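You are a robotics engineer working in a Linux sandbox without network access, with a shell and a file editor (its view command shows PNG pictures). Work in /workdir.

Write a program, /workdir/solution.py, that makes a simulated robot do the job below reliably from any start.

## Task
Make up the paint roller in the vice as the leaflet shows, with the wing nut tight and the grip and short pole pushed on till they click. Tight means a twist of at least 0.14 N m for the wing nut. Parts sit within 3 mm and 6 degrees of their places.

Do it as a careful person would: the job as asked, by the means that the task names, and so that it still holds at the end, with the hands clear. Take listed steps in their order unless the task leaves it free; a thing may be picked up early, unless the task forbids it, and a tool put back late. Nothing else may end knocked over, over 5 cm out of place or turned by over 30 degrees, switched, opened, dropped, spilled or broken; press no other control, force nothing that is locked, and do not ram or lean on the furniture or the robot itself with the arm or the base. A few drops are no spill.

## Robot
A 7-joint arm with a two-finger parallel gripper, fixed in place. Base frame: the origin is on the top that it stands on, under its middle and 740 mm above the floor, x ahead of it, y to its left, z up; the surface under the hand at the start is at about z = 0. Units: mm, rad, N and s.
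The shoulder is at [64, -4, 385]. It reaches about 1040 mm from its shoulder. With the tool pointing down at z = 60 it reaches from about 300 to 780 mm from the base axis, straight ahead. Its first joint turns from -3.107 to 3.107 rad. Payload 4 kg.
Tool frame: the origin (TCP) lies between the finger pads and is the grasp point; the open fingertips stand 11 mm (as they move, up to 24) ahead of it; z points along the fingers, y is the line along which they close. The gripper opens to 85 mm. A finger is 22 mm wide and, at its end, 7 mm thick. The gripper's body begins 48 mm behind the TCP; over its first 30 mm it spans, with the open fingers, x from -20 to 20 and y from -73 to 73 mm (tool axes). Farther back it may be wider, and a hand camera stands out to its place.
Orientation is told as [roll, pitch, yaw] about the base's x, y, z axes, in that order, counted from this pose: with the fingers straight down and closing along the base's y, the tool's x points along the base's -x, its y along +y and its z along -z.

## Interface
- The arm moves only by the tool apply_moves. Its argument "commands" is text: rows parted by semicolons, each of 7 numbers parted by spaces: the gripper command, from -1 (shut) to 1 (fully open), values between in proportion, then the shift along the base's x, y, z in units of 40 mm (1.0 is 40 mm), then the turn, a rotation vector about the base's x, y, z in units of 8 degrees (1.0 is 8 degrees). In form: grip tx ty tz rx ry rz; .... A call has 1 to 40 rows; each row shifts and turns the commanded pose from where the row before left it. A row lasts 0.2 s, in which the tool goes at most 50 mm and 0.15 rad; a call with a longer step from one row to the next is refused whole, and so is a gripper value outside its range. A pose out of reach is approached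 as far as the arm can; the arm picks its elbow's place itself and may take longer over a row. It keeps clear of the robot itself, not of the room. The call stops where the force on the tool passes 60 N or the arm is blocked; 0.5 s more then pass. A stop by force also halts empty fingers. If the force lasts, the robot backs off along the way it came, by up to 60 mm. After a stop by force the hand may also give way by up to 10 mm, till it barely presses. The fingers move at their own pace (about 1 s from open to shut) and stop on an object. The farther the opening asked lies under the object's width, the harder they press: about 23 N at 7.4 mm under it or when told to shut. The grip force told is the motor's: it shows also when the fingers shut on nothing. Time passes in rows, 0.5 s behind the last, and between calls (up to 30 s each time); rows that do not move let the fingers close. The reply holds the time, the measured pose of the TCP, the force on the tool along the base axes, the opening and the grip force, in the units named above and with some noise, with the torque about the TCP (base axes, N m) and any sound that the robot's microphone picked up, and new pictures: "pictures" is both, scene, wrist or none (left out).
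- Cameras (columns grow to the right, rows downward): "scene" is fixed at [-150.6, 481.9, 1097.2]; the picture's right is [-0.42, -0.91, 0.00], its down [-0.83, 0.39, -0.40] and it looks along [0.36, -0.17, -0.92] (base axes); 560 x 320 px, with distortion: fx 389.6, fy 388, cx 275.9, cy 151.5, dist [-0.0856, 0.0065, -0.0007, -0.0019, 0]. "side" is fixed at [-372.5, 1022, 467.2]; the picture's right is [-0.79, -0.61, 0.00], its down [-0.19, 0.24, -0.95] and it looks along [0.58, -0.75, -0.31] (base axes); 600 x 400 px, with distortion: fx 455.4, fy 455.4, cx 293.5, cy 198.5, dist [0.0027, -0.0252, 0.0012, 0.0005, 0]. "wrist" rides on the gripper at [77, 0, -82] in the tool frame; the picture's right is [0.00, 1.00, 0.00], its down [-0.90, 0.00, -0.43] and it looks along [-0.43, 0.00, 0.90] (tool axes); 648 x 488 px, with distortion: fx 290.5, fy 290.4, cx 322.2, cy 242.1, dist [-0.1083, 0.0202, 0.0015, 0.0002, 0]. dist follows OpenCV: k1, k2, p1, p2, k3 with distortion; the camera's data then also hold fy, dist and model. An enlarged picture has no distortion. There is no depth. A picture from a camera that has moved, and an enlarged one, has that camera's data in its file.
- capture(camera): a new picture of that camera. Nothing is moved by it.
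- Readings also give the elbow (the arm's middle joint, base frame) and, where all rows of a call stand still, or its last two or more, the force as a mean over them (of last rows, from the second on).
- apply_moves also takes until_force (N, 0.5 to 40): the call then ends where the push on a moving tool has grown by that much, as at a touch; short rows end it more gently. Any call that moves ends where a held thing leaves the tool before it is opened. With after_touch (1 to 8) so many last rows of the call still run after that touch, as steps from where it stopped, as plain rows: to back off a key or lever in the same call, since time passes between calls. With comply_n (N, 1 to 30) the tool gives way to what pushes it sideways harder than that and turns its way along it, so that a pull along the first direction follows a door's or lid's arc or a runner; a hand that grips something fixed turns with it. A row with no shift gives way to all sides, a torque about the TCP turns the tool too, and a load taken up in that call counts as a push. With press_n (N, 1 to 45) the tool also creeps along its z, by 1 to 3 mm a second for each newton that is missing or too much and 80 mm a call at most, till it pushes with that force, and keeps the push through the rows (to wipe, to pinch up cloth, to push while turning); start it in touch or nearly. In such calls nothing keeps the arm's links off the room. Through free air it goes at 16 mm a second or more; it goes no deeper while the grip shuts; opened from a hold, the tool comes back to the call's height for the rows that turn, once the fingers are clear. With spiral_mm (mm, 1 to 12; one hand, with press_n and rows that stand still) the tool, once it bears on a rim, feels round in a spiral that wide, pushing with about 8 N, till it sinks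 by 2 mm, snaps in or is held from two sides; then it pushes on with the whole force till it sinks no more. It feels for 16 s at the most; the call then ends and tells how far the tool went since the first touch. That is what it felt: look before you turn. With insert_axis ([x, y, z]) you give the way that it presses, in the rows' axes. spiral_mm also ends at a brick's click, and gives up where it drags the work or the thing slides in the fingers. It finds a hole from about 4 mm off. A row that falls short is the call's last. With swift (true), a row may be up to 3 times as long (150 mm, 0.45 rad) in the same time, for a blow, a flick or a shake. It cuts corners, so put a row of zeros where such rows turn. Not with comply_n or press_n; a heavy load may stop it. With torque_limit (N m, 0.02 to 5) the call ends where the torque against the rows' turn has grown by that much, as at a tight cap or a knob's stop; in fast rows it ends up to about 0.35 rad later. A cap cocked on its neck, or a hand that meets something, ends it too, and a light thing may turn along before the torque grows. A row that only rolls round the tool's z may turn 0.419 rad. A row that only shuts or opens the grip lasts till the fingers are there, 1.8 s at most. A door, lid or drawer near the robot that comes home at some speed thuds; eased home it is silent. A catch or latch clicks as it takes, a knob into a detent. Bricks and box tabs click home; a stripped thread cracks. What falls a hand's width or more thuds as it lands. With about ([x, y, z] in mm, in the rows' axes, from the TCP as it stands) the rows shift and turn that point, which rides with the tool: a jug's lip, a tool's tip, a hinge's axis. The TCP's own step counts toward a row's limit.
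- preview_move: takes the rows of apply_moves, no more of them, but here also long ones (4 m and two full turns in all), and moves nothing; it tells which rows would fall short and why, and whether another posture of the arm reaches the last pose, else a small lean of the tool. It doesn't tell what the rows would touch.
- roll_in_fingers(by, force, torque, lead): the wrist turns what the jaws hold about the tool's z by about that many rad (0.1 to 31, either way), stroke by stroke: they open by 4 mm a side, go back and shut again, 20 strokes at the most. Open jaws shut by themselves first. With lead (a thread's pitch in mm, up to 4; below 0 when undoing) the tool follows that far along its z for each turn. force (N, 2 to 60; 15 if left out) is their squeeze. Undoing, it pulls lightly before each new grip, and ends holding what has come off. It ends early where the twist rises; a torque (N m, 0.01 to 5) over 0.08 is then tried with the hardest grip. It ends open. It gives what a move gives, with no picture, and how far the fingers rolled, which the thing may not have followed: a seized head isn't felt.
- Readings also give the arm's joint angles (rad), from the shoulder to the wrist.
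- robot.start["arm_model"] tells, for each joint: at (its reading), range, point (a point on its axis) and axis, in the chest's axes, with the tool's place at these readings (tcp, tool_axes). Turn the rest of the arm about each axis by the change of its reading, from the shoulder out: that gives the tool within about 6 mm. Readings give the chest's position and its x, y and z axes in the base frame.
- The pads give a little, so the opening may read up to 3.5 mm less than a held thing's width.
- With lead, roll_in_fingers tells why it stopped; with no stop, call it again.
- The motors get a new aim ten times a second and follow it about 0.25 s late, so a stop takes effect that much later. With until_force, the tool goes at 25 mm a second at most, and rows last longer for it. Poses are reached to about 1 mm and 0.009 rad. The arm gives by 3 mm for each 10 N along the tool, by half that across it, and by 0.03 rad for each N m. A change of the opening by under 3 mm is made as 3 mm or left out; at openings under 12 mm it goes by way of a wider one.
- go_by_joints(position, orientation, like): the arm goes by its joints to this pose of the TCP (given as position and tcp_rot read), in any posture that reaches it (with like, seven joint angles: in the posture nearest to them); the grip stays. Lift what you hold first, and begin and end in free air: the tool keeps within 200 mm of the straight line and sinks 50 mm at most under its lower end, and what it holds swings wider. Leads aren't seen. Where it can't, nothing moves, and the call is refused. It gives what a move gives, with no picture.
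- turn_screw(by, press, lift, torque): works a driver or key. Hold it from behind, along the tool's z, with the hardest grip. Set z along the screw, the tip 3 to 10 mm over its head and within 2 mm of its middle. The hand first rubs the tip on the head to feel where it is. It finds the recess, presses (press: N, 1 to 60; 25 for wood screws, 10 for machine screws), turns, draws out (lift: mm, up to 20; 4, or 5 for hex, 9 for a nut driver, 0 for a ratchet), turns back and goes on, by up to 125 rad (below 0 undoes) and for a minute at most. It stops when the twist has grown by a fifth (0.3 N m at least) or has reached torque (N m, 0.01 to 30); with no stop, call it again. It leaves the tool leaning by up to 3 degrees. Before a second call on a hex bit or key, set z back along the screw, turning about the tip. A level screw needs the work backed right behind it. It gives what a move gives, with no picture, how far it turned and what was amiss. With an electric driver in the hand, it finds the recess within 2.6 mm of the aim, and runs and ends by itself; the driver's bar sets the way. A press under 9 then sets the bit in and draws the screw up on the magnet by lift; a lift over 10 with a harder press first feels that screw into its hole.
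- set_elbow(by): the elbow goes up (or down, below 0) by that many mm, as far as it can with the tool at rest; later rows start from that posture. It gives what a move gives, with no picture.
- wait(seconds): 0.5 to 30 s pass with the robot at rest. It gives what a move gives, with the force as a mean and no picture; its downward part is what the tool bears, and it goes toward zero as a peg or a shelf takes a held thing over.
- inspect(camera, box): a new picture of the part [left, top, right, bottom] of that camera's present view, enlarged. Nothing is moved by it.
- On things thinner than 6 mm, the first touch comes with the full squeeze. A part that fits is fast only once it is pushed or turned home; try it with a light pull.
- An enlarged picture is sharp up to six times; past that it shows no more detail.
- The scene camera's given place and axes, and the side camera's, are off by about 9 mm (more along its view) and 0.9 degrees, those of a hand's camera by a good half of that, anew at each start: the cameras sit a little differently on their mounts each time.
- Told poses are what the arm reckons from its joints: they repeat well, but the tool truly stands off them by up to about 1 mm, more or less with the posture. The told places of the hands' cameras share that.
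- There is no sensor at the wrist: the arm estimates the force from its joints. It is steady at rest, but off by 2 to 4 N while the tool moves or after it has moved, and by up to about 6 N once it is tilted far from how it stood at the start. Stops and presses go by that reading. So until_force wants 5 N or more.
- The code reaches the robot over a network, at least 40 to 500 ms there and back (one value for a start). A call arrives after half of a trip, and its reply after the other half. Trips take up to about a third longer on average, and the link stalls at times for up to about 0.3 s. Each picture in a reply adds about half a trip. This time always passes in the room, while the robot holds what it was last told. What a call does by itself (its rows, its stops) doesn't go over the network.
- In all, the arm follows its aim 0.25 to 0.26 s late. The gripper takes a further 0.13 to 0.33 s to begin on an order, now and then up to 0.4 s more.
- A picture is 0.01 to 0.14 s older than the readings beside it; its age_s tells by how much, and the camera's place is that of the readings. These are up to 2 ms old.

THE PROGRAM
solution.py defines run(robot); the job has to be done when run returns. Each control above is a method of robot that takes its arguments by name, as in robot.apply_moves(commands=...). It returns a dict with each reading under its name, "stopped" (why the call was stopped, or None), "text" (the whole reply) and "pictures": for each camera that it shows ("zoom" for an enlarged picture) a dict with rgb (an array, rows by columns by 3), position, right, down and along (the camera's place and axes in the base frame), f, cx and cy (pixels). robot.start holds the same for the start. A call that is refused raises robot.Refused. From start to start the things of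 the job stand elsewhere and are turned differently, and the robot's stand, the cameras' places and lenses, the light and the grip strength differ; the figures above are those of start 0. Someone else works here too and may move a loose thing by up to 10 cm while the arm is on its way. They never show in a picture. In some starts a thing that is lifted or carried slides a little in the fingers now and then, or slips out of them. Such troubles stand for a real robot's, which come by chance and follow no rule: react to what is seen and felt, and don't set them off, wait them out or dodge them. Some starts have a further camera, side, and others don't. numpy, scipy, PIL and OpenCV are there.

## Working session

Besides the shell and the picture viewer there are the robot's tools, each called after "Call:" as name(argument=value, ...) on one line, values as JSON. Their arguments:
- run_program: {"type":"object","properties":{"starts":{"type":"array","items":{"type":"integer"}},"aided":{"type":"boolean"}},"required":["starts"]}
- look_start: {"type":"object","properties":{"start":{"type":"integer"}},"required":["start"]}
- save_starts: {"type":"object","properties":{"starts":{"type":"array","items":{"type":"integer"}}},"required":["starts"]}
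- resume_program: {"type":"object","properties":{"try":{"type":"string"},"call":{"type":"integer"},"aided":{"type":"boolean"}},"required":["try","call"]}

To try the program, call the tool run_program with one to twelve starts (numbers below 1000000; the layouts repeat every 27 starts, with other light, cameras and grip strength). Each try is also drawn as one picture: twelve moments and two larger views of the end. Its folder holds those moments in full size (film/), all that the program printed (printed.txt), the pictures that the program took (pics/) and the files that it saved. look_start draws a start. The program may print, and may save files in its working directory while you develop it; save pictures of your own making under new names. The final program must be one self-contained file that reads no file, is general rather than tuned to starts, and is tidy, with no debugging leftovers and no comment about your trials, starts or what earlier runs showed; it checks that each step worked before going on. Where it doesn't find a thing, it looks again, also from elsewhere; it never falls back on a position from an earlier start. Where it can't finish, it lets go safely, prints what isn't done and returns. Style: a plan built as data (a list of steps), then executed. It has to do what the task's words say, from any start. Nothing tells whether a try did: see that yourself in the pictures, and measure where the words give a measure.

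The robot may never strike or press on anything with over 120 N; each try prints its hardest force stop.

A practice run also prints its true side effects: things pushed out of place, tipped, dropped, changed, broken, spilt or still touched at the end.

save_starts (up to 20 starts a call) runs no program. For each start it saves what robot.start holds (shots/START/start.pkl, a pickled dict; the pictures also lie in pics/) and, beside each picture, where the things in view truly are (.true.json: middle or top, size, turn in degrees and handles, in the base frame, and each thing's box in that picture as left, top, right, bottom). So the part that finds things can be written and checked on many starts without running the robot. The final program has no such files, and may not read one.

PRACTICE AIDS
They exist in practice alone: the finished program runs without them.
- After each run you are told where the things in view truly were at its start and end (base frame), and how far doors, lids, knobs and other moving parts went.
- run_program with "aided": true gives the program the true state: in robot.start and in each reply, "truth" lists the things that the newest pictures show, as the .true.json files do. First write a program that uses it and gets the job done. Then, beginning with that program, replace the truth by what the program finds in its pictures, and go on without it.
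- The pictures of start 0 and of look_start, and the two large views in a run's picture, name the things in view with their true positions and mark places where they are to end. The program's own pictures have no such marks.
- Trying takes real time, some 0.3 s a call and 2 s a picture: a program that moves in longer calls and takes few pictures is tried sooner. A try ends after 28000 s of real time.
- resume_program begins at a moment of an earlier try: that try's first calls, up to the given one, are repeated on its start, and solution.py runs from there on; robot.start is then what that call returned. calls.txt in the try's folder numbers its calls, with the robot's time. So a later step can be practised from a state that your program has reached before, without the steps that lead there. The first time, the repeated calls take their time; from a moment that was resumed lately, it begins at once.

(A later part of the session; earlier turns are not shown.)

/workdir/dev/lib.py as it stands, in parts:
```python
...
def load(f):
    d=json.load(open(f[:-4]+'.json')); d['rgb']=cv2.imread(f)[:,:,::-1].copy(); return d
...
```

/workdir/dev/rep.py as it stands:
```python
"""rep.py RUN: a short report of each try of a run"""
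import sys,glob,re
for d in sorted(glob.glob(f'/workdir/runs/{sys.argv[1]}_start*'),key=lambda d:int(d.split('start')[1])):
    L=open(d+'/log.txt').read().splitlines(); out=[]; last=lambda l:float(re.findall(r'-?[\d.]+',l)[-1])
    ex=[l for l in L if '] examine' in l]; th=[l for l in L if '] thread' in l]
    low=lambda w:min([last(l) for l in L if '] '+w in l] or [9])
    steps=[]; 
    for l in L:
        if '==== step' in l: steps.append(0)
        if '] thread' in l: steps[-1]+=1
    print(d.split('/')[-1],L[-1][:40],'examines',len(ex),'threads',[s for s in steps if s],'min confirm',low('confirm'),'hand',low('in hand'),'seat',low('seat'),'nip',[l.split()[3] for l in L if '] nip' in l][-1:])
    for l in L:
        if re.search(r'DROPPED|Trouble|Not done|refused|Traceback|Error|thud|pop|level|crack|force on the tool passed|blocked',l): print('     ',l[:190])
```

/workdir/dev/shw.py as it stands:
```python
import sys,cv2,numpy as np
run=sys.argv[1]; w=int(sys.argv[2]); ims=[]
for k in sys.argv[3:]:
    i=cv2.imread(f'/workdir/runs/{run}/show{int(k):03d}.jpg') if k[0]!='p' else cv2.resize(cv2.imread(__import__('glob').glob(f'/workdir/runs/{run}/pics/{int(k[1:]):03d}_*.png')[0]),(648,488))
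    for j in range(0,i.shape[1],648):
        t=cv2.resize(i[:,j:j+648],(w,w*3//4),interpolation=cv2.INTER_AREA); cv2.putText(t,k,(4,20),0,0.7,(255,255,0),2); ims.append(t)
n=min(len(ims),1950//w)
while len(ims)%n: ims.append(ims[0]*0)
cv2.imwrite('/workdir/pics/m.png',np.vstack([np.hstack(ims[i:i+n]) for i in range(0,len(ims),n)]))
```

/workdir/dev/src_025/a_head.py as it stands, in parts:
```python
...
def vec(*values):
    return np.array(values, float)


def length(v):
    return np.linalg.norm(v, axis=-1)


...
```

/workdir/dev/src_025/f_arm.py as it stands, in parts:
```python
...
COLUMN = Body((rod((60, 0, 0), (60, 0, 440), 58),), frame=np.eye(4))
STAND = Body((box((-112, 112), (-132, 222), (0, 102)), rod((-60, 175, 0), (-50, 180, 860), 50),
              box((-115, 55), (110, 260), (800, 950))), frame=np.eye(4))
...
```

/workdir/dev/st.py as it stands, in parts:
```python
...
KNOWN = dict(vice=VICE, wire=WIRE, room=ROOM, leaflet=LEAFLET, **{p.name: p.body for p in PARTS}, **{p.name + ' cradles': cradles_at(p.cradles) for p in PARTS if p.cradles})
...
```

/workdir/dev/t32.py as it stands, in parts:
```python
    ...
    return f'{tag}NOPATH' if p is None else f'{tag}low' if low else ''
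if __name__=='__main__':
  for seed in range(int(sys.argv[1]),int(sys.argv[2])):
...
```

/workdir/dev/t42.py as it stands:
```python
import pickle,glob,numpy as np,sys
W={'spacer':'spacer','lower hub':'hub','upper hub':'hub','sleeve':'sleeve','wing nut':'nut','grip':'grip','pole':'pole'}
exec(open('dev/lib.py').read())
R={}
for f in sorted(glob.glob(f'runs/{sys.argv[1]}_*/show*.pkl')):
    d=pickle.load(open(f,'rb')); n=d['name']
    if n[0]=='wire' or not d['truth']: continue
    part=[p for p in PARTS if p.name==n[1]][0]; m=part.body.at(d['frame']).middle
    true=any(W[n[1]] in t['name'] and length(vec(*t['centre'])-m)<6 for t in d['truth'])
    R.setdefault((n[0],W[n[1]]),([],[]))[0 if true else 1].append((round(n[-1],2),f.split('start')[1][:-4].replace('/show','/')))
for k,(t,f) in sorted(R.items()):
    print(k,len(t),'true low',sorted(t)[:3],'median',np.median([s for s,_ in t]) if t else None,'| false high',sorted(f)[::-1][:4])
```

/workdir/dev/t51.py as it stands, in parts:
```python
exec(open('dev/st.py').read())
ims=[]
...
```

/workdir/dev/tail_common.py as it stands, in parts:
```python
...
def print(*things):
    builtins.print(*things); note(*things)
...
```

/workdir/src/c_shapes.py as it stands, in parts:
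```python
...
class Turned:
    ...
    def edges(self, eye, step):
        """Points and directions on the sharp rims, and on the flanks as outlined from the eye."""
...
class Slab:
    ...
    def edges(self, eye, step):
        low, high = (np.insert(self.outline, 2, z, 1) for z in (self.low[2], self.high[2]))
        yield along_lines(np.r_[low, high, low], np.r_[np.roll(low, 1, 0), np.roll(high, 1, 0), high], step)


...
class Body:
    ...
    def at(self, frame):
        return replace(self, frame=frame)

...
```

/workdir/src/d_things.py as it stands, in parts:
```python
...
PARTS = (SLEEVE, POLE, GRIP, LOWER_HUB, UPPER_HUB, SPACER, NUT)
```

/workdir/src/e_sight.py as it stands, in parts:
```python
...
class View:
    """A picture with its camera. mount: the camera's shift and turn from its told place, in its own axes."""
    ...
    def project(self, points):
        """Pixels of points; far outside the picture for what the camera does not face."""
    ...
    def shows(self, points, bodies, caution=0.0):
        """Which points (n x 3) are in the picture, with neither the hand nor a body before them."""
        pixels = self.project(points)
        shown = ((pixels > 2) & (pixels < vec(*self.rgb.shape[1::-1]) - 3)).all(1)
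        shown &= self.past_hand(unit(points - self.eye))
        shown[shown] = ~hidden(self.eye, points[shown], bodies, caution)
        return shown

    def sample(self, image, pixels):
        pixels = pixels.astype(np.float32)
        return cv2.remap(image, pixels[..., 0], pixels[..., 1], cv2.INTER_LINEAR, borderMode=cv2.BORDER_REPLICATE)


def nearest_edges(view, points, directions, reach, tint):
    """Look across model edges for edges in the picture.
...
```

Call:
run_program(starts=[54,55,56,57,58,59,60,61,62,63,64,65], aided=true)

```text
start 54: the program ran to its end; ended at 1366 s after 520 calls; force stops 0; side effects: none; picture: runs/030_start54/film.png
truly, at the start (base frame, mm): spacer bush middle [140.0, 374.0, 5.0], turned 126.0 degrees; roller hub middle [117.0, 487.0, 14.0], turned 20.0 degrees; fleece sleeve middle [263.0, 502.0, 75.0], turned 23.0 degrees; roller hub middle [146.0, 638.0, 14.0], turned 127.0 degrees; wing nut middle [358.0, 379.0, 7.0], turned -168.0 degrees; roller grip middle [151.0, 258.0, 30.0], turned -177.0 degrees; short click pole middle [356.0, 105.0, 30.0], turned 180.0 degrees; leaflet middle [503.0, 301.0, 133.0], turned -90.0 degrees
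truly, at the end (base frame, mm): spacer bush middle [260.0, 450.0, 60.0], turned -27.0 degrees; roller hub middle [259.0, 450.0, 79.0], turned 30.0 degrees; fleece sleeve middle [259.0, 450.0, 148.0], turned 20.0 degrees; roller hub middle [259.0, 450.0, 217.0], turned 146.0 degrees; wing nut middle [260.0, 450.0, 243.0], turned -165.0 degrees; roller grip middle [260.0, 279.0, 148.0], turned 180.0 degrees; short click pole middle [260.0, 72.0, 148.0], turned 180.0 degrees
truly, parts that move: right window turns from 0 (shut) to 40 (open) degrees: 0 at the start, 0 to 0 on the way, 0 at the end
The roller is made up.

start 55: the program ran to its end; ended at 1519 s after 597 calls; force stops 0; side effects: none; picture: runs/030_start55/film.png
truly, at the start (base frame, mm): 
truly, at the end (base frame, mm): spacer bush middle [432.0, 7.0, 60.0], turned 128.0 degrees; roller hub middle [432.0, 8.0, 79.0], turned -133.0 degrees; fleece sleeve middle [431.0, 8.0, 148.0], turned -7.0 degrees; roller hub middle [431.0, 8.0, 217.0], turned -15.0 degrees; wing nut middle [431.0, 7.0, 243.0], turned 165.0 degrees; roller grip middle [552.0, -114.0, 148.0], turned -136.0 degrees; short click pole middle [699.0, -260.0, 148.0], turned 46.0 degrees
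The roller is made up.

start 56: the program ran to its end; ended at 2022 s after 748 calls; force stops 0; side effects: none; picture: runs/030_start56/film.png
truly, at the start (base frame, mm): spacer bush middle [68.0, 421.0, 5.0], turned 136.0 degrees; roller hub middle [191.0, 515.0, 14.0], turned 88.0 degrees; fleece sleeve middle [413.0, 606.0, 75.0], turned 39.0 degrees; roller hub middle [214.0, 709.0, 14.0], turned 71.0 degrees; wing nut middle [273.0, 630.0, 7.0], turned 129.0 degrees; roller grip middle [201.0, 308.0, 30.0], turned -177.0 degrees; short click pole middle [406.0, 155.0, 30.0], turned -180.0 degrees
truly, at the end (base frame, mm): spacer bush middle [311.0, 500.0, 60.0], turned 6.0 degrees; roller hub middle [310.0, 501.0, 79.0], turned 147.0 degrees; fleece sleeve middle [310.0, 501.0, 148.0], turned -86.0 degrees; roller hub middle [310.0, 501.0, 217.0], turned 119.0 degrees; wing nut middle [310.0, 500.0, 243.0], turned -150.0 degrees; roller grip middle [310.0, 329.0, 148.0], turned 178.0 degrees; short click pole middle [310.0, 122.0, 148.0], turned 179.0 degrees
truly, parts that move: right window turns from 0 (shut) to 40 (open) degrees: 0 at the start, 0 to 0 on the way, 0 at the end
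Trouble, trying to put the upper hub in the sleeve: the upper hub is no longer where it was seen.
The roller is made up.

start 57: the program ran to its end; ended at 1400 s after 528 calls; force stops 0; side effects: none; picture: runs/030_start57/film.png
truly, at the start (base frame, mm): spacer bush middle [172.0, 530.0, 5.0], turned -102.0 degrees; roller hub middle [170.0, 655.0, 14.0], turned 159.0 degrees; fleece sleeve middle [376.0, 538.0, 75.0], turned 19.0 degrees; roller hub middle [388.0, 711.0, 14.0], turned 94.0 degrees; wing nut middle [379.0, 381.0, 7.0], turned -11.0 degrees; roller grip middle [201.0, 308.0, 30.0], turned -177.0 degrees; short click pole middle [406.0, 155.0, 30.0], turned -180.0 degrees
truly, at the end (base frame, mm): spacer bush middle [310.0, 500.0, 60.0], turned 167.0 degrees; roller hub middle [310.0, 501.0, 79.0], turned 106.0 degrees; fleece sleeve middle [310.0, 501.0, 148.0], turned -155.0 degrees; roller hub middle [310.0, 500.0, 217.0], turned 83.0 degrees; wing nut middle [310.0, 500.0, 243.0], turned -166.0 degrees; roller grip middle [370.0, 292.0, 15.0], turned 167.0 degrees; short click pole middle [406.0, 155.0, 30.0], turned -180.0 degrees; leaflet middle [549.0, 339.0, 133.0], turned -91.0 degrees
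Trouble, trying to push the grip on till it clicks: a move ended early: the held thing left the tool; the commanded pose is now the measured one.
Trouble, trying to push the grip on till it clicks: the hand cannot get at the grip.
Trouble, trying to push the grip on till it clicks: the hand cannot get at the grip.
Trouble, trying to push the grip on till it clicks: the hand cannot get at the grip.
Trouble, trying to push the grip on till it clicks: the hand cannot get at the grip.
Trouble, trying to push the grip on till it clicks: the hand cannot get at the grip.
Trouble, trying to push the grip on till it clicks: the hand cannot get at the grip.
Trouble, trying to push the grip on till it clicks: the hand cannot get at the grip.
Not done: push the grip on till it clicks; push the pole in till it clicks.

start 58: the program ran to its end; ended at 1338 s after 548 calls; force stops 0; side effects: none; picture: runs/030_start58/film.png
truly, at the start (base frame, mm): spacer bush middle [417.0, 269.0, 5.0], turned -98.0 degrees; roller hub middle [181.0, -19.0, 14.0], turned -46.0 degrees; fleece sleeve middle [362.0, 166.0, 75.0], turned -68.0 degrees; roller hub middle [189.0, 148.0, 14.0], turned 98.0 degrees; wing nut middle [511.0, 63.0, 7.0], turned -93.0 degrees; roller grip middle [419.0, -136.0, 30.0], turned -132.0 degrees; short click pole middle [672.0, -98.0, 30.0], turned -135.0 degrees; leaflet middle [680.0, 109.0, 133.0], turned -46.0 degrees
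truly, at the end (base frame, mm): spacer bush middle [360.0, 78.0, 60.0], turned 158.0 degrees; roller hub middle [360.0, 78.0, 79.0], turned -61.0 degrees; fleece sleeve middle [360.0, 78.0, 148.0], turned 107.0 degrees; roller hub middle [360.0, 78.0, 217.0], turned 133.0 degrees; wing nut middle [361.0, 78.0, 243.0], turned 14.0 degrees; roller grip middle [481.0, -43.0, 148.0], turned 46.0 degrees; short click pole middle [628.0, -189.0, 148.0], turned -136.0 degrees
The roller is made up.

start 59: the program ran to its end; ended at 1374 s after 518 calls; force stops 0; side effects: none; picture: runs/030_start59/film.png
truly, at the start (base frame, mm): spacer bush middle [351.0, 547.0, 5.0], turned 132.0 degrees; roller hub middle [399.0, 479.0, 14.0], turned -67.0 degrees; fleece sleeve middle [226.0, 458.0, 75.0], turned -96.0 degrees; roller hub middle [298.0, 628.0, 14.0], turned 73.0 degrees; wing nut middle [298.0, 519.0, 7.0], turned -88.0 degrees; roller grip middle [201.0, 208.0, 30.0], turned -177.0 degrees; short click pole middle [406.0, 55.0, 30.0], turned -180.0 degrees; leaflet middle [562.0, 288.0, 133.0], turned -90.0 degrees
truly, at the end (base frame, mm): spacer bush middle [310.0, 401.0, 60.0], turned -148.0 degrees; roller hub middle [310.0, 400.0, 79.0], turned 154.0 degrees; fleece sleeve middle [310.0, 400.0, 148.0], turned 39.0 degrees; roller hub middle [310.0, 400.0, 217.0], turned -165.0 degrees; wing nut middle [310.0, 400.0, 243.0], turned -165.0 degrees; roller grip middle [237.0, 250.0, 15.0], turned -1.0 degrees; short click pole middle [406.0, 55.0, 30.0], turned -180.0 degrees
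Trouble, trying to push the grip on till it clicks: a move ended early: the held thing left the tool; the commanded pose is now the measured one.
Trouble, trying to push the grip on till it clicks: the hand cannot get at the grip.
Trouble, trying to push the grip on till it clicks: the hand cannot get at the grip.
Trouble, trying to push the grip on till it clicks: the hand cannot get at the grip.
Trouble, trying to push the grip on till it clicks: the hand cannot get at the grip.
Trouble, trying to push the grip on till it clicks: the hand cannot get at the grip.
Trouble, trying to push the grip on till it clicks: the hand cannot get at the grip.
Trouble, trying to push the grip on till it clicks: the hand cannot get at the grip.
Not done: push the grip on till it clicks; push the pole in till it clicks.

start 60: the program ran to its end; ended at 1370 s after 558 calls; force stops 0; side effects: none; picture: runs/030_start60/film.png
truly, at the start (base frame, mm): spacer bush middle [34.0, 506.0, 5.0], turned 17.0 degrees; roller hub middle [132.0, 688.0, 14.0], turned -65.0 degrees; fleece sleeve middle [356.0, 687.0, 75.0], turned -123.0 degrees; roller hub middle [146.0, 606.0, 14.0], turned 118.0 degrees; wing nut middle [124.0, 536.0, 7.0], turned 21.0 degrees; roller grip middle [101.0, 308.0, 30.0], turned -177.0 degrees; short click pole middle [306.0, 155.0, 30.0], turned -180.0 degrees; leaflet middle [440.0, 327.0, 133.0], turned -90.0 degrees
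truly, at the end (base frame, mm): spacer bush middle [210.0, 500.0, 60.0], turned 67.0 degrees; roller hub middle [210.0, 500.0, 79.0], turned -20.0 degrees; fleece sleeve middle [210.0, 499.0, 148.0], turned 42.0 degrees; roller hub middle [210.0, 500.0, 217.0], turned 93.0 degrees; wing nut middle [210.0, 500.0, 243.0], turned -165.0 degrees; roller grip middle [210.0, 329.0, 148.0], turned 179.0 degrees; short click pole middle [210.0, 122.0, 148.0], turned 180.0 degrees; leaflet middle [440.0, 327.0, 133.0], turned -90.0 degrees
truly, parts that move: right window turns from 0 (shut) to 40 (open) degrees: 0 at the start, 0 to 0 on the way, 0 at the end
The roller is made up.

start 61: the program ran to its end; ended at 1428 s after 620 calls; force stops 0; side effects: none; picture: runs/030_start61/film.png
truly, at the start (base frame, mm): spacer bush middle [185.0, 374.0, 5.0], turned 160.0 degrees; roller hub middle [504.0, 634.0, 14.0], turned 91.0 degrees; fleece sleeve middle [406.0, 405.0, 75.0], turned 97.0 degrees; roller hub middle [403.0, 555.0, 14.0], turned 116.0 degrees; wing nut middle [304.0, 621.0, 7.0], turned 126.0 degrees; roller grip middle [201.0, 208.0, 30.0], turned -177.0 degrees; short click pole middle [406.0, 55.0, 30.0], turned -180.0 degrees; leaflet middle [564.0, 234.0, 133.0], turned -91.0 degrees
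truly, at the end (base frame, mm): spacer bush middle [310.0, 401.0, 60.0], turned -101.0 degrees; roller hub middle [310.0, 400.0, 79.0], turned 11.0 degrees; fleece sleeve middle [311.0, 401.0, 148.0], turned -148.0 degrees; roller hub middle [310.0, 401.0, 217.0], turned -150.0 degrees; wing nut middle [310.0, 400.0, 243.0], turned -164.0 degrees; roller grip middle [310.0, 229.0, 148.0], turned 0.0 degrees; short click pole middle [310.0, 22.0, 148.0], turned 180.0 degrees
The roller is made up.

start 62: the program ran to its end; ended at 1307 s after 544 calls; force stops 0; side effects: none; picture: runs/030_start62/film.png
truly, at the start (base frame, mm): spacer bush middle [464.0, 668.0, 5.0], turned 72.0 degrees; roller hub middle [236.0, 570.0, 14.0], turned -63.0 degrees; fleece sleeve middle [408.0, 401.0, 75.0], turned -168.0 degrees; roller hub middle [313.0, 646.0, 14.0], turned 116.0 degrees; wing nut middle [65.0, 478.0, 7.0], turned -162.0 degrees; roller grip middle [201.0, 308.0, 30.0], turned -177.0 degrees; short click pole middle [406.0, 155.0, 30.0], turned 180.0 degrees; leaflet middle [559.0, 330.0, 133.0], turned -90.0 degrees
truly, at the end (base frame, mm): spacer bush middle [311.0, 500.0, 60.0], turned -9.0 degrees; roller hub middle [310.0, 500.0, 79.0], turned -70.0 degrees; fleece sleeve middle [310.0, 500.0, 148.0], turned 37.0 degrees; roller hub middle [310.0, 500.0, 217.0], turned 121.0 degrees; wing nut middle [310.0, 500.0, 243.0], turned -165.0 degrees; roller grip middle [310.0, 329.0, 148.0], turned 179.0 degrees; short click pole middle [310.0, 122.0, 148.0], turned 179.0 degrees
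The roller is made up.

start 63: the program ran to its end; ended at 1081 s after 444 calls; force stops 0; side effects: none; picture: runs/030_start63/film.png
truly, at the start (base frame, mm): spacer bush middle [440.0, 277.0, 5.0], turned 83.0 degrees; roller hub middle [314.0, 296.0, 14.0], turned -137.0 degrees; fleece sleeve middle [406.0, 98.0, 75.0], turned 160.0 degrees; roller hub middle [249.0, 378.0, 14.0], turned 122.0 degrees; wing nut middle [278.0, 501.0, 7.0], turned 83.0 degrees; roller grip middle [201.0, 8.0, 30.0], turned -177.0 degrees; short click pole middle [406.0, -145.0, 30.0], turned -180.0 degrees
truly, at the end (base frame, mm): spacer bush middle [310.0, 200.0, 60.0], turned 63.0 degrees; roller hub middle [311.0, 200.0, 79.0], turned -157.0 degrees; fleece sleeve middle [311.0, 200.0, 148.0], turned -40.0 degrees; roller hub middle [310.0, 200.0, 217.0], turned -99.0 degrees; wing nut middle [278.0, 501.0, 7.0], turned 83.0 degrees; roller grip middle [201.0, 8.0, 30.0], turned -177.0 degrees; short click pole middle [406.0, -145.0, 30.0], turned -180.0 degrees
Trouble, trying to put the wing nut on the axle: something is in the hand's way.
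Trouble, trying to put the wing nut on the axle: something is in the hand's way.
Trouble, trying to put the wing nut on the axle: something is in the hand's way.
Trouble, trying to put the wing nut on the axle: something is in the hand's way.
Trouble, trying to put the wing nut on the axle: something is in the hand's way.
Trouble, trying to put the wing nut on the axle: something is in the hand's way.
Trouble, trying to put the wing nut on the axle: something is in the hand's way.
Trouble, trying to put the wing nut on the axle: something is in the hand's way.
Not done: put the wing nut on the axle; tighten the wing nut; push the grip on till it clicks; push the pole in till it clicks.

start 64: the program ran to its end; ended at 1514 s after 608 calls; force stops 0; side effects: none; picture: runs/030_start64/film.png
truly, at the start (base frame, mm): spacer bush middle [479.0, 160.0, 5.0], turned 23.0 degrees; roller hub middle [753.0, 78.0, 14.0], turned 0.0 degrees; fleece sleeve middle [395.0, 289.0, 75.0], turned -70.0 degrees; roller hub middle [636.0, 196.0, 14.0], turned 26.0 degrees; wing nut middle [440.0, 32.0, 7.0], turned 171.0 degrees; roller grip middle [359.0, 76.0, 30.0], turned 138.0 degrees; short click pole middle [397.0, -177.0, 30.0], turned 135.0 degrees; leaflet middle [615.0, -176.0, 133.0], turned -133.0 degrees
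truly, at the end (base frame, mm): spacer bush middle [573.0, 134.0, 60.0], turned 17.0 degrees; roller hub middle [573.0, 134.0, 79.0], turned -45.0 degrees; fleece sleeve middle [573.0, 134.0, 148.0], turned -90.0 degrees; roller hub middle [573.0, 134.0, 217.0], turned -4.0 degrees; wing nut middle [573.0, 134.0, 243.0], turned 45.0 degrees; roller grip middle [452.0, 14.0, 148.0], turned 134.0 degrees; short click pole middle [306.0, -133.0, 147.0], turned 131.0 degrees; leaflet middle [615.0, -176.0, 133.0], turned -133.0 degrees
truly, parts that move: right window turns from 0 (shut) to 40 (open) degrees: 0 at the start, 0 to 0 on the way, 0 at the end
Trouble, trying to put the wing nut on the axle: the wing nut cannot be mounted as it is held.
Trouble, trying to put the wing nut on the axle: the wing nut lies a little differently now.
The roller is made up.

start 65: the program ran to its end; ended at 1674 s after 630 calls; force stops 0; side effects: none; picture: runs/030_start65/film.png
truly, at the start (base frame, mm): 
truly, at the end (base frame, mm): spacer bush middle [310.0, 450.0, 60.0], turned 178.0 degrees; roller hub middle [309.0, 451.0, 79.0], turned -169.0 degrees; fleece sleeve middle [309.0, 451.0, 148.0], turned -134.0 degrees; roller hub middle [310.0, 451.0, 217.0], turned -78.0 degrees; wing nut middle [310.0, 450.0, 243.0], turned -150.0 degrees; roller grip middle [310.0, 279.0, 148.0], turned 180.0 degrees; short click pole middle [310.0, 72.0, 148.0], turned 180.0 degrees; leaflet middle [546.0, 322.0, 133.0], turned -87.0 degrees
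Trouble, trying to put the sleeve on the lower hub: the sleeve does not show in the fingers as it should.
Trouble, trying to put the sleeve on the lower hub: a move ended early: the held thing left the tool; the commanded pose is now the measured one.
The roller is made up.
```

```bash
cd /workdir; python3 dev/rep.py 030; python3 dev/t42.py 030
```

```text
030_start54 [1191s c519] end t 1365.5 examines 7 threads [1, 1, 1, 1, 1, 1, 1] min confirm 0.74 hand 0.71 seat 0.79 nip ['0.57']
      [924s c289] hop refused [ 0.46  0.53 -0.23  2.07  0.51 -0.55  0.65] [ 0.17  0.81 -0.38  2.29  1.41 -1.47 -0.03] [503.5 452.7 340.5] [265.04 430.97 429.69]
030_start55 [1431s c597] end t 1519.3 examines 17 threads [1, 1, 1, 1, 1, 1, 1] min confirm 0.57 hand 0.58 seat 0.66 nip ['0.65']
030_start56 [1766s c746] end t 2022.0 examines 34 threads [1, 1, 1, 1, 1, 1, 1] min confirm 0.01 hand 0.68 seat 0.73 nip ['0.7']
      [1044s c202] hop refused [ 0.77  0.34 -0.22  2.31 -1.18  0.65 -0.81] [ 0.99  0.52 -0.34  1.94 -1.62 -0.29 -1.46] [ 98.7 384.5 269.2] [295.66 547.12 277.79]
      [1156s c320] Trouble, trying to put the upper hub in the sleeve: the upper hub is no longer where it was seen.
      [1549s c522] hop refused [ 1.02  0.94 -0.07  1.26  0.7   0.09 -0.25] [ 0.83  0.93  0.05  1.34  1.41 -0.81 -0.11] [467.7 724.  249.6] [433.15 701.56 312.32]
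030_start57 [1266s c528] end t 1399.5 examines 9 threads [1, 1, 1, 1, 1] min confirm 0.66 hand 0.6 seat 0.2 nip ['0.74']
      [1147s c474]     go_by_joints the held thing left the tool; the commanded pose is now the measured o thud [309.6, 274.2, 179.6] [-1.9, -1.3, 0.0]
      [1147s c474] Trouble, trying to push the grip on till it clicks: a move ended early: the held thing left the tool; the commanded pose is now the measured one.
      [1240s c523] Trouble, trying to push the grip on till it clicks: the hand cannot get at the grip.
      [1242s c523] Trouble, trying to push the grip on till it clicks: the hand cannot get at the grip.
      [1245s c523] Trouble, trying to push the grip on till it clicks: the hand cannot get at the grip.
      [1249s c523] Trouble, trying to push the grip on till it clicks: the hand cannot get at the grip.
      [1253s c523] Trouble, trying to push the grip on till it clicks: the hand cannot get at the grip.
      [1257s c523] Trouble, trying to push the grip on till it clicks: the hand cannot get at the grip.
      [1260s c523] Trouble, trying to push the grip on till it clicks: the hand cannot get at the grip.
      [1266s c528] Not done: push the grip on till it clicks; push the pole in till it clicks.
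030_start58 [1235s c548] end t 1338.0 examines 7 threads [1, 1, 1, 1, 1, 1, 1] min confirm 0.64 hand 0.63 seat 0.79 nip ['0.63']
030_start59 [1277s c518] end t 1373.7 examines 9 threads [1, 1, 1, 1, 1] min confirm 0.64 hand 0.67 seat 0.26 nip ['0.8']
      [1155s c465]     go_by_joints the held thing left the tool; the commanded pose is now the measured o thud [275.4, 182.5, 201.9] [2.0, -2.8, 0.9]
      [1155s c465] Trouble, trying to push the grip on till it clicks: a move ended early: the held thing left the tool; the commanded pose is now the measured one.
      [1253s c513] Trouble, trying to push the grip on till it clicks: the hand cannot get at the grip.
      [1257s c513] Trouble, trying to push the grip on till it clicks: the hand cannot get at the grip.
      [1259s c513] Trouble, trying to push the grip on till it clicks: the hand cannot get at the grip.
      [1262s c513] Trouble, trying to push the grip on till it clicks: the hand cannot get at the grip.
      [1264s c513] Trouble, trying to push the grip on till it clicks: the hand cannot get at the grip.
      [1267s c513] Trouble, trying to push the grip on till it clicks: the hand cannot get at the grip.
      [1269s c513] Trouble, trying to push the grip on till it clicks: the hand cannot get at the grip.
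      [1277s c518] Not done: push the grip on till it clicks; push the pole in till it clicks.
030_start60 [1134s c558] end t 1369.8 examines 7 threads [1, 1, 1, 1, 1, 1, 1] min confirm 0.65 hand 0.66 seat 0.67 nip ['0.93']
030_start61 [1249s c619] end t 1427.7 examines 7 threads [3, 1, 1, 1, 1, 1, 1] min confirm 0.66 hand 0.65 seat 0.73 nip ['0.57']
      [824s c197] hop refused [ 0.81  1.14 -0.    1.27  1.89 -0.38  1.71] [ 0.9   0.78 -0.32  1.54  1.46  0.43  1.38] [503.4 625.7  90. ] [458.96 609.98 260.26]
030_start62 [1222s c543] end t 1307.0 examines 7 threads [1, 1, 1, 1, 1, 1, 1] min confirm 0.59 hand 0.59 seat 0.65 nip ['0.61']
      [772s c132] hop refused [ 0.84  0.74  0.05  1.58 -1.15  0.44 -1.58] [ 1.03  0.72 -0.2   1.57 -1.6  -0.4  -1.85] [446.5 571.5 242.5] [435.75 627.7  295.85]
030_start63 [1164s c444] end t 1080.8 examines 12 threads [1, 1, 1, 1] min confirm 0.54 hand 0.67 seat 0.7 nip []
      [1115s c350] Trouble, trying to put the wing nut on the axle: something is in the hand's way.
      [1121s c362] Trouble, trying to put the wing nut on the axle: something is in the hand's way.
      [1127s c374] Trouble, trying to put the wing nut on the axle: something is in the hand's way.
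      [1133s c386] Trouble, trying to put the wing nut on the axle: something is in the hand's way.
      [1139s c398] Trouble, trying to put the wing nut on the axle: something is in the hand's way.
      [1146s c410] Trouble, trying to put the wing nut on the axle: something is in the hand's way.
      [1153s c422] Trouble, trying to put the wing nut on the axle: something is in the hand's way.
      [1159s c434] Trouble, trying to put the wing nut on the axle: something is in the hand's way.
      [1164s c444] Not done: put the wing nut on the axle; tighten the wing nut; push the grip on till it clicks; push the pole in till it clicks.
030_start64 [1242s c607] end t 1513.7 examines 7 threads [1, 1, 1, 1, 1, 1, 2] min confirm 0.62 hand 0.65 seat 0.7 nip ['0.83']
      [926s c298] Trouble, trying to put the wing nut on the axle: the wing nut cannot be mounted as it is held.
      [943s c302] hop refused [ 0.09  0.68  0.15  1.75  1.67 -0.2  -1.28] [ 0.52  0.78  0.07  1.48  0.99  0.53 -1.99] [724.3  26.4 233.2] [739.25 188.32 253.05]
      [959s c324] Trouble, trying to put the wing nut on the axle: the wing nut lies a little differently now.
030_start65 [1373s c630] end t 1673.8 examines 12 threads [1, 1, 1, 1, 1, 1, 1] min confirm 0.69 hand 0.41 seat 0.35 nip ['0.76']
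      [849s c220] Trouble, trying to put the sleeve on the lower hub: the sleeve does not show in the fingers as it should.
      [856s c224] Trouble, trying to put the sleeve on the lower hub: a move ended early: the held thing left the tool; the commanded pose is now the measured one.
('confirm', 'grip') 11 true low [(0.56, '56/053'), (0.64, '58/025'), (0.65, '60/025')] median 0.67 | false high []
('confirm', 'hub') 20 true low [(0.79, '60/012'), (0.81, '58/018'), (0.81, '63/017')] median 0.83 | false high [(0.01, '56/028')]
('confirm', 'nut') 13 true low [(0.57, '55/032'), (0.59, '62/021'), (0.62, '64/023')] median 0.66 | false high [(0.58, '63/031'), (0.58, '63/030'), (0.58, '63/028'), (0.56, '63/033')]
('confirm', 'pole') 9 true low [(0.64, '55/039'), (0.66, '62/028'), (0.68, '56/056')] median 0.73 | false high []
('confirm', 'sleeve') 10 true low [(0.71, '60/015'), (0.76, '62/015'), (0.8, '54/015')] median 0.84 | false high []
('confirm', 'spacer') 10 true low [(0.77, '60/009'), (0.78, '56/019'), (0.78, '61/009')] median 0.81 | false high []
('examine', 'grip') 14 true low [(0.55, '62/003'), (0.57, '58/003'), (0.58, '63/003')] median 0.645 | false high []
('examine', 'hub') 21 true low [(0.53, '56/005'), (0.54, '57/005'), (0.56, '59/005')] median 0.62 | false high []
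('examine', 'nut') 11 true low [(0.47, '56/043'), (0.5, '63/007'), (0.51, '56/012')] median 0.55 | false high [(0.55, '63/012'), (0.29, '63/009'), (0.29, '56/033'), (0.26, '56/013')]
('examine', 'pole') 14 true low [(0.59, '56/041'), (0.6, '63/002'), (0.61, '56/002')] median 0.685 | false high []
('examine', 'sleeve') 10 true low [(0.59, '54/001'), (0.63, '58/001'), (0.63, '63/001')] median 0.67 | false high []
('examine', 'spacer') 10 true low [(0.49, '56/006'), (0.52, '63/006'), (0.57, '57/006')] median 0.62 | false high [(0.33, '56/009'), (0.25, '56/007'), (0.22, '56/010'), (0.14, '56/011')]
('in hand', 'grip') 10 true low [(0.62, '62/026'), (0.64, '55/037'), (0.65, '64/028')] median 0.675 | false high []
('in hand', 'hub') 23 true low [(0.68, '62/019'), (0.72, '60/019'), (0.78, '54/019')] median 0.8 | false high []
('in hand', 'nut') 11 true low [(0.65, '55/033'), (0.69, '62/022'), (0.7, '60/022')] median 0.73 | false high []
('in hand', 'pole') 10 true low [(0.64, '62/029'), (0.65, '64/031'), (0.68, '64/032')] median 0.755 | false high []
('in hand', 'sleeve') 10 true low [(0.59, '62/016'), (0.6, '57/016'), (0.63, '58/016')] median 0.67 | false high []
('in hand', 'spacer') 12 true low [(0.69, '58/010'), (0.71, '62/010'), (0.71, '63/015')] median 0.745 | false high []
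('seat', 'grip') 9 true low [(0.78, '61/029'), (0.79, '58/027'), (0.8, '54/028')] median 0.8 | false high [(0.26, '59/026'), (0.2, '57/026')]
('seat', 'hub') 22 true low [(0.76, '60/014'), (0.78, '62/014'), (0.79, '57/014')] median 0.85 | false high []
('seat', 'nut') 22 true low [(0.7, '64/025'), (0.71, '55/035'), (0.72, '55/034')] median 0.78 | false high []
('seat', 'pole') 9 true low [(0.66, '55/041'), (0.67, '60/030'), (0.68, '62/030')] median 0.77 | false high []
('seat', 'sleeve') 10 true low [(0.65, '62/017'), (0.67, '57/017'), (0.69, '60/017')] median 0.73 | false high []
('seat', 'spacer') 10 true low [(0.73, '57/011'), (0.78, '62/011'), (0.79, '56/021')] median 0.825 | false high []
```

```bash
cd /workdir && grep -A1 "examine wing\|confirm wing" runs/030_start63/log.txt | cut -c1-200 | head -30; python3 dev/shw.py 030_start63 480 7 9 12 27
```

```text
[661s c110] examine wing nut [275.21 501.05   7.  ] [ 0.99 -0.11  0.  ] 0.5 [0.45, 0.45, 0.28, 0.23, 0.22, 0.22]
          show 7 [275.21 501.05   7.  ] [([278.0, 501.0, 7.0], 83.0, 90)]
[692s c118] examine wing nut [ 416.17 -340.45    7.  ] [-0.93  0.37  0.  ] 0.2 [0.19, 0.18, 0.18, 0.18, 0.17, 0.17]
          show 8 [ 416.17 -340.45    7.  ] []
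[774s c128] examine wing nut [204.54 565.75   8.05] [0. 0. 1.] 0.29 [0.17, 0.16, 0.16, 0.14, 0.14, 0.14]
          show 9 [204.54 565.75   8.05] []
[787s c136] examine wing nut [ 365.34 -363.38    8.05] [0. 0. 1.] 0.16 [0.15, 0.15, 0.15, 0.15, 0.15, 0.15]
          show 10 [ 365.34 -363.38    8.05] []
[858s c146] examine wing nut [342.88 540.09   7.  ] [-0.38 -0.92  0.  ] 0.17 [0.15, 0.15, 0.14, 0.14, 0.14, 0.13]
          show 11 [342.88 540.09   7.  ] []
[908s c157] examine wing nut [194.26 -53.52   8.05] [0. 0. 1.] 0.55 [0.3, 0.3, 0.29, 0.29, 0.24, 0.24]
          show 12 [194.26 -53.52   8.05] []
--
[1113s c345] confirm wing nut [194.7  -51.8    8.01] [ 0.44  1.71 -0.04] 0.0 0.55
          show 26 [194.7  -51.8    8.01] []
--
[1118s c357] confirm wing nut [194.55 -49.86   8.09] [-0.16  1.94  0.08] 0.0 0.56
          show 27 [194.55 -49.86   8.09] []
--
[1125s c369] confirm wing nut [194.35 -48.34   8.15] [-0.2   1.53  0.05] 0.0 0.58
          show 28 [194.35 -48.34   8.15] []
--
[1131s c381] confirm wing nut [194.35 -49.16   8.17] [ 0.   -0.83  0.03] 0.0 0.56
          show 29 [194.35 -49.16   8.17] []
--
[1137s c393] confirm wing nut [194.42 -48.22   8.25] [0.07 0.94 0.08] 0.0 0.58
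          show 30 [194.42 -48.22   8.25] []
--
[1144s c405] confirm wing nut [194.52 -48.97   8.39] [ 0.1  -0.76  0.14] 0.0 0.58
          show 31 [194.52 -48.97   8.39] []
```

View /workdir/pics/m.png

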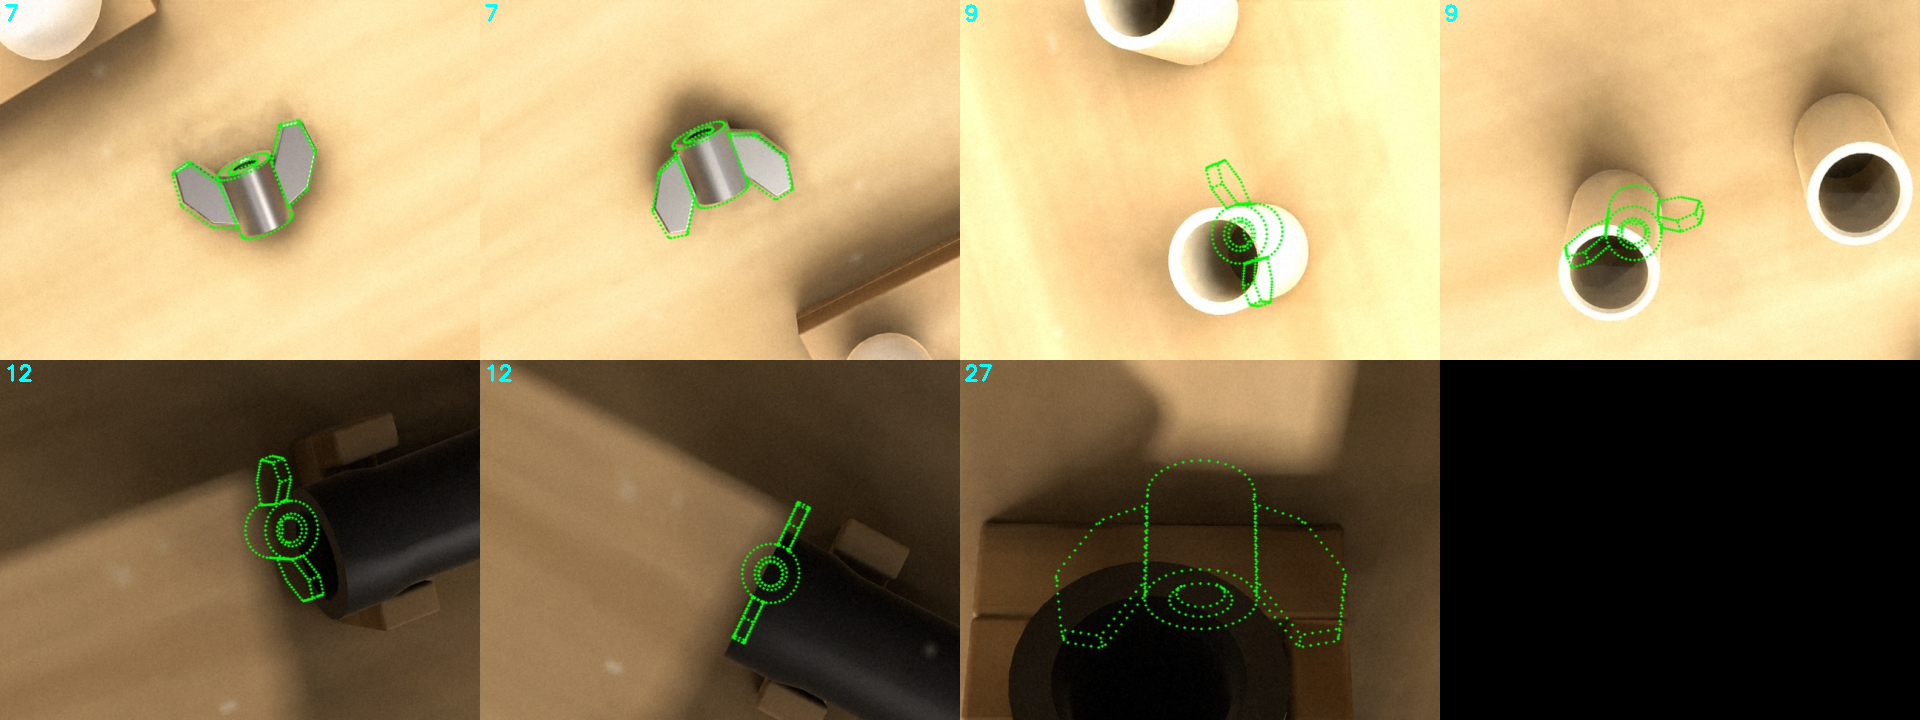

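```bash
cd /workdir && cat > dev/t52.py <<'EOF'
exec(open('dev/st.py').read())
W={'spacer':'spacer','lower hub':'hub','upper hub':'hub','sleeve':'sleeve','wing nut':'nut','grip':'grip','pole':'pole'}
def case(f):
    d=pickle.load(open(f,'rb')); n=d['name']
    if n[0]=='wire' or not d['truth']: return None
    part=[p for p in PARTS if p.name==n[1]][0]; body=part.body.at(d['frame'])
    V=[View(dict(rgb=v['rgb'],position=v['frame'][:3,3],right=v['frame'][:3,0],down=v['frame'][:3,1],along=v['frame'][:3,2],f=v['lens'][0,0],fy=v['lens'][1,1],cx=v['lens'][0,2]+.5,cy=v['lens'][1,2]+.5,dist=v['dist']),hand=v['hand']) for v in d['views']]
    others=[COLUMN,STAND]+[KNOWN[k].at(fr) for k,fr in d['things'].items() if k in KNOWN and k not in ('room',part.name)]
    true=any(W[n[1]] in t['name'] and length(vec(*t['centre'])-body.middle)<6 for t in d['truth'])
    return n[0],part,body,V,others,true,n[-1]
if __name__=='__main__':
  for f in ['030_start63/show027','030_start63/show012','030_start63/show007','030_start63/show009','025_start36/show035','025_start32/show060','025_start36/show026','030_start56/show043','030_start62/show021','030_start56/show053','030_start56/show006','030_start62/show003']:
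    kind,part,body,V,others,true,s=case(f'runs/{f}.pkl')
    for v in V:
        p,dr=body.edges(v.eye); own=v.shows(p,[body]); sh=v.shows(p,[body,*others])
        if sh.sum()<3: print(f,'hidden'); continue
        ac,gap,clear,sc=nearest_edges(v,p[sh],dr[sh],1,(.5,1.5,1.5))
        fnd=lambda g,c:(c*np.exp(-.5*(g/(sc/3))**2)).mean()
        ch=[fnd(*nearest_edges(v,p[sh]+o*ac,dr[sh],1,(.5,1.5,1.5))[1:3]) for o in (-5,-2,2,5)]
        px=v.project(p[sh]); t=v.sample(v.tones,px[None])[0]
        print(f,kind,part.name,true,round(s,2),'own',own.sum(),'shown',sh.sum(),'found %.2f'%fnd(gap,clear),'chance',np.round(ch,2),'clear',np.percentile(clear,[25,50,75]),'light %.1f'%np.median(t[:,0]),'mm/px %.2f'%(1/np.median(length(v.project(p[sh]+ac)-px))))
EOF
python3 dev/t52.py
```

```text
030_start63/show027 confirm wing nut False 0.56 own 308 shown 203 found 0.56 chance [0.5  0.52 0.55 0.56] clear [0.62 0.71 0.8 ] light 3.8 mm/px 0.09
030_start63/show012 examine wing nut False 0.55 own 285 shown 221 found 0.48 chance [0.42 0.47 0.48 0.47] clear [0.55 0.65 0.75] light 3.6 mm/px 0.18
030_start63/show012 examine wing nut False 0.55 own 305 shown 172 found 0.60 chance [0.32 0.32 0.4  0.4 ] clear [0.47 0.73 0.94] light 3.8 mm/px 0.18
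030_start63/show007 examine wing nut True 0.5 own 275 shown 275 found 0.45 chance [0.1  0.12 0.19 0.12] clear [0.74 0.89 0.94] light 5.1 mm/px 0.18
030_start63/show007 examine wing nut True 0.5 own 286 shown 286 found 0.46 chance [0.12 0.2  0.11 0.12] clear [0.75 0.9  0.93] light 5.1 mm/px 0.18
030_start63/show009 examine wing nut False 0.29 own 306 shown 306 found 0.31 chance [0.17 0.17 0.22 0.27] clear [0.07 0.47 0.88] light 5.4 mm/px 0.18
030_start63/show009 examine wing nut False 0.29 own 277 shown 277 found 0.22 chance [0.14 0.15 0.11 0.1 ] clear [0.07 0.14 0.66] light 5.3 mm/px 0.18
025_start36/show035 examine wing nut False 0.56 own 248 shown 54 found 0.55 chance [0.43 0.47 0.52 0.5 ] clear [0.59 0.71 0.81] light 3.5 mm/px 0.18
025_start36/show035 examine wing nut False 0.56 own 283 shown 38 found 0.55 chance [0.35 0.36 0.39 0.41] clear [0.51 0.65 0.76] light 3.7 mm/px 0.18
025_start32/show060 examine wing nut False 0.41 own 272 shown 236 found 0.37 chance [0.35 0.34 0.36 0.37] clear [0.37 0.46 0.62] light 3.6 mm/px 0.18
025_start32/show060 examine wing nut False 0.41 own 314 shown 270 found 0.42 chance [0.36 0.39 0.32 0.33] clear [0.34 0.55 0.73] light 3.7 mm/px 0.18
025_start36/show026 seat wing nut False 0.41 own 255 shown 250 found 0.41 chance [0.18 0.29 0.35 0.28] clear [0.25 0.65 0.85] light 4.9 mm/px 0.15
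030_start56/show043 examine wing nut True 0.47 own 258 shown 258 found 0.42 chance [0.04 0.07 0.08 0.04] clear [0.5  0.83 0.92] light 5.0 mm/px 0.19
030_start56/show043 examine wing nut True 0.47 own 255 shown 255 found 0.43 chance [0.04 0.06 0.06 0.04] clear [0.66 0.87 0.92] light 4.8 mm/px 0.19
030_start62/show021 confirm wing nut True 0.59 own 291 shown 291 found 0.59 chance [0.08 0.15 0.12 0.09] clear [0.57 0.84 0.93] light 4.6 mm/px 0.10
030_start56/show053 confirm grip True 0.56 own 151 shown 118 found 0.56 chance [0.08 0.27 0.13 0.08] clear [0.77 0.88 0.93] light 4.0 mm/px 0.30
030_start56/show006 examine spacer True 0.49 own 138 shown 138 found 0.49 chance [0.1  0.08 0.16 0.17] clear [0.88 0.93 0.96] light 5.1 mm/px 0.19
030_start56/show006 examine spacer True 0.49 own 138 shown 138 found 0.34 chance [0.09 0.09 0.17 0.15] clear [0.8  0.92 0.94] light 5.0 mm/px 0.19
030_start62/show003 examine grip True 0.55 own 131 shown 131 found 0.47 chance [0.09 0.14 0.09 0.07] clear [0.79 0.84 0.93] light 4.0 mm/px 0.24
030_start62/show003 examine grip True 0.55 own 131 shown 131 found 0.52 chance [0.07 0.09 0.14 0.1 ] clear [0.8  0.9  0.93] light 3.8 mm/px 0.24
```

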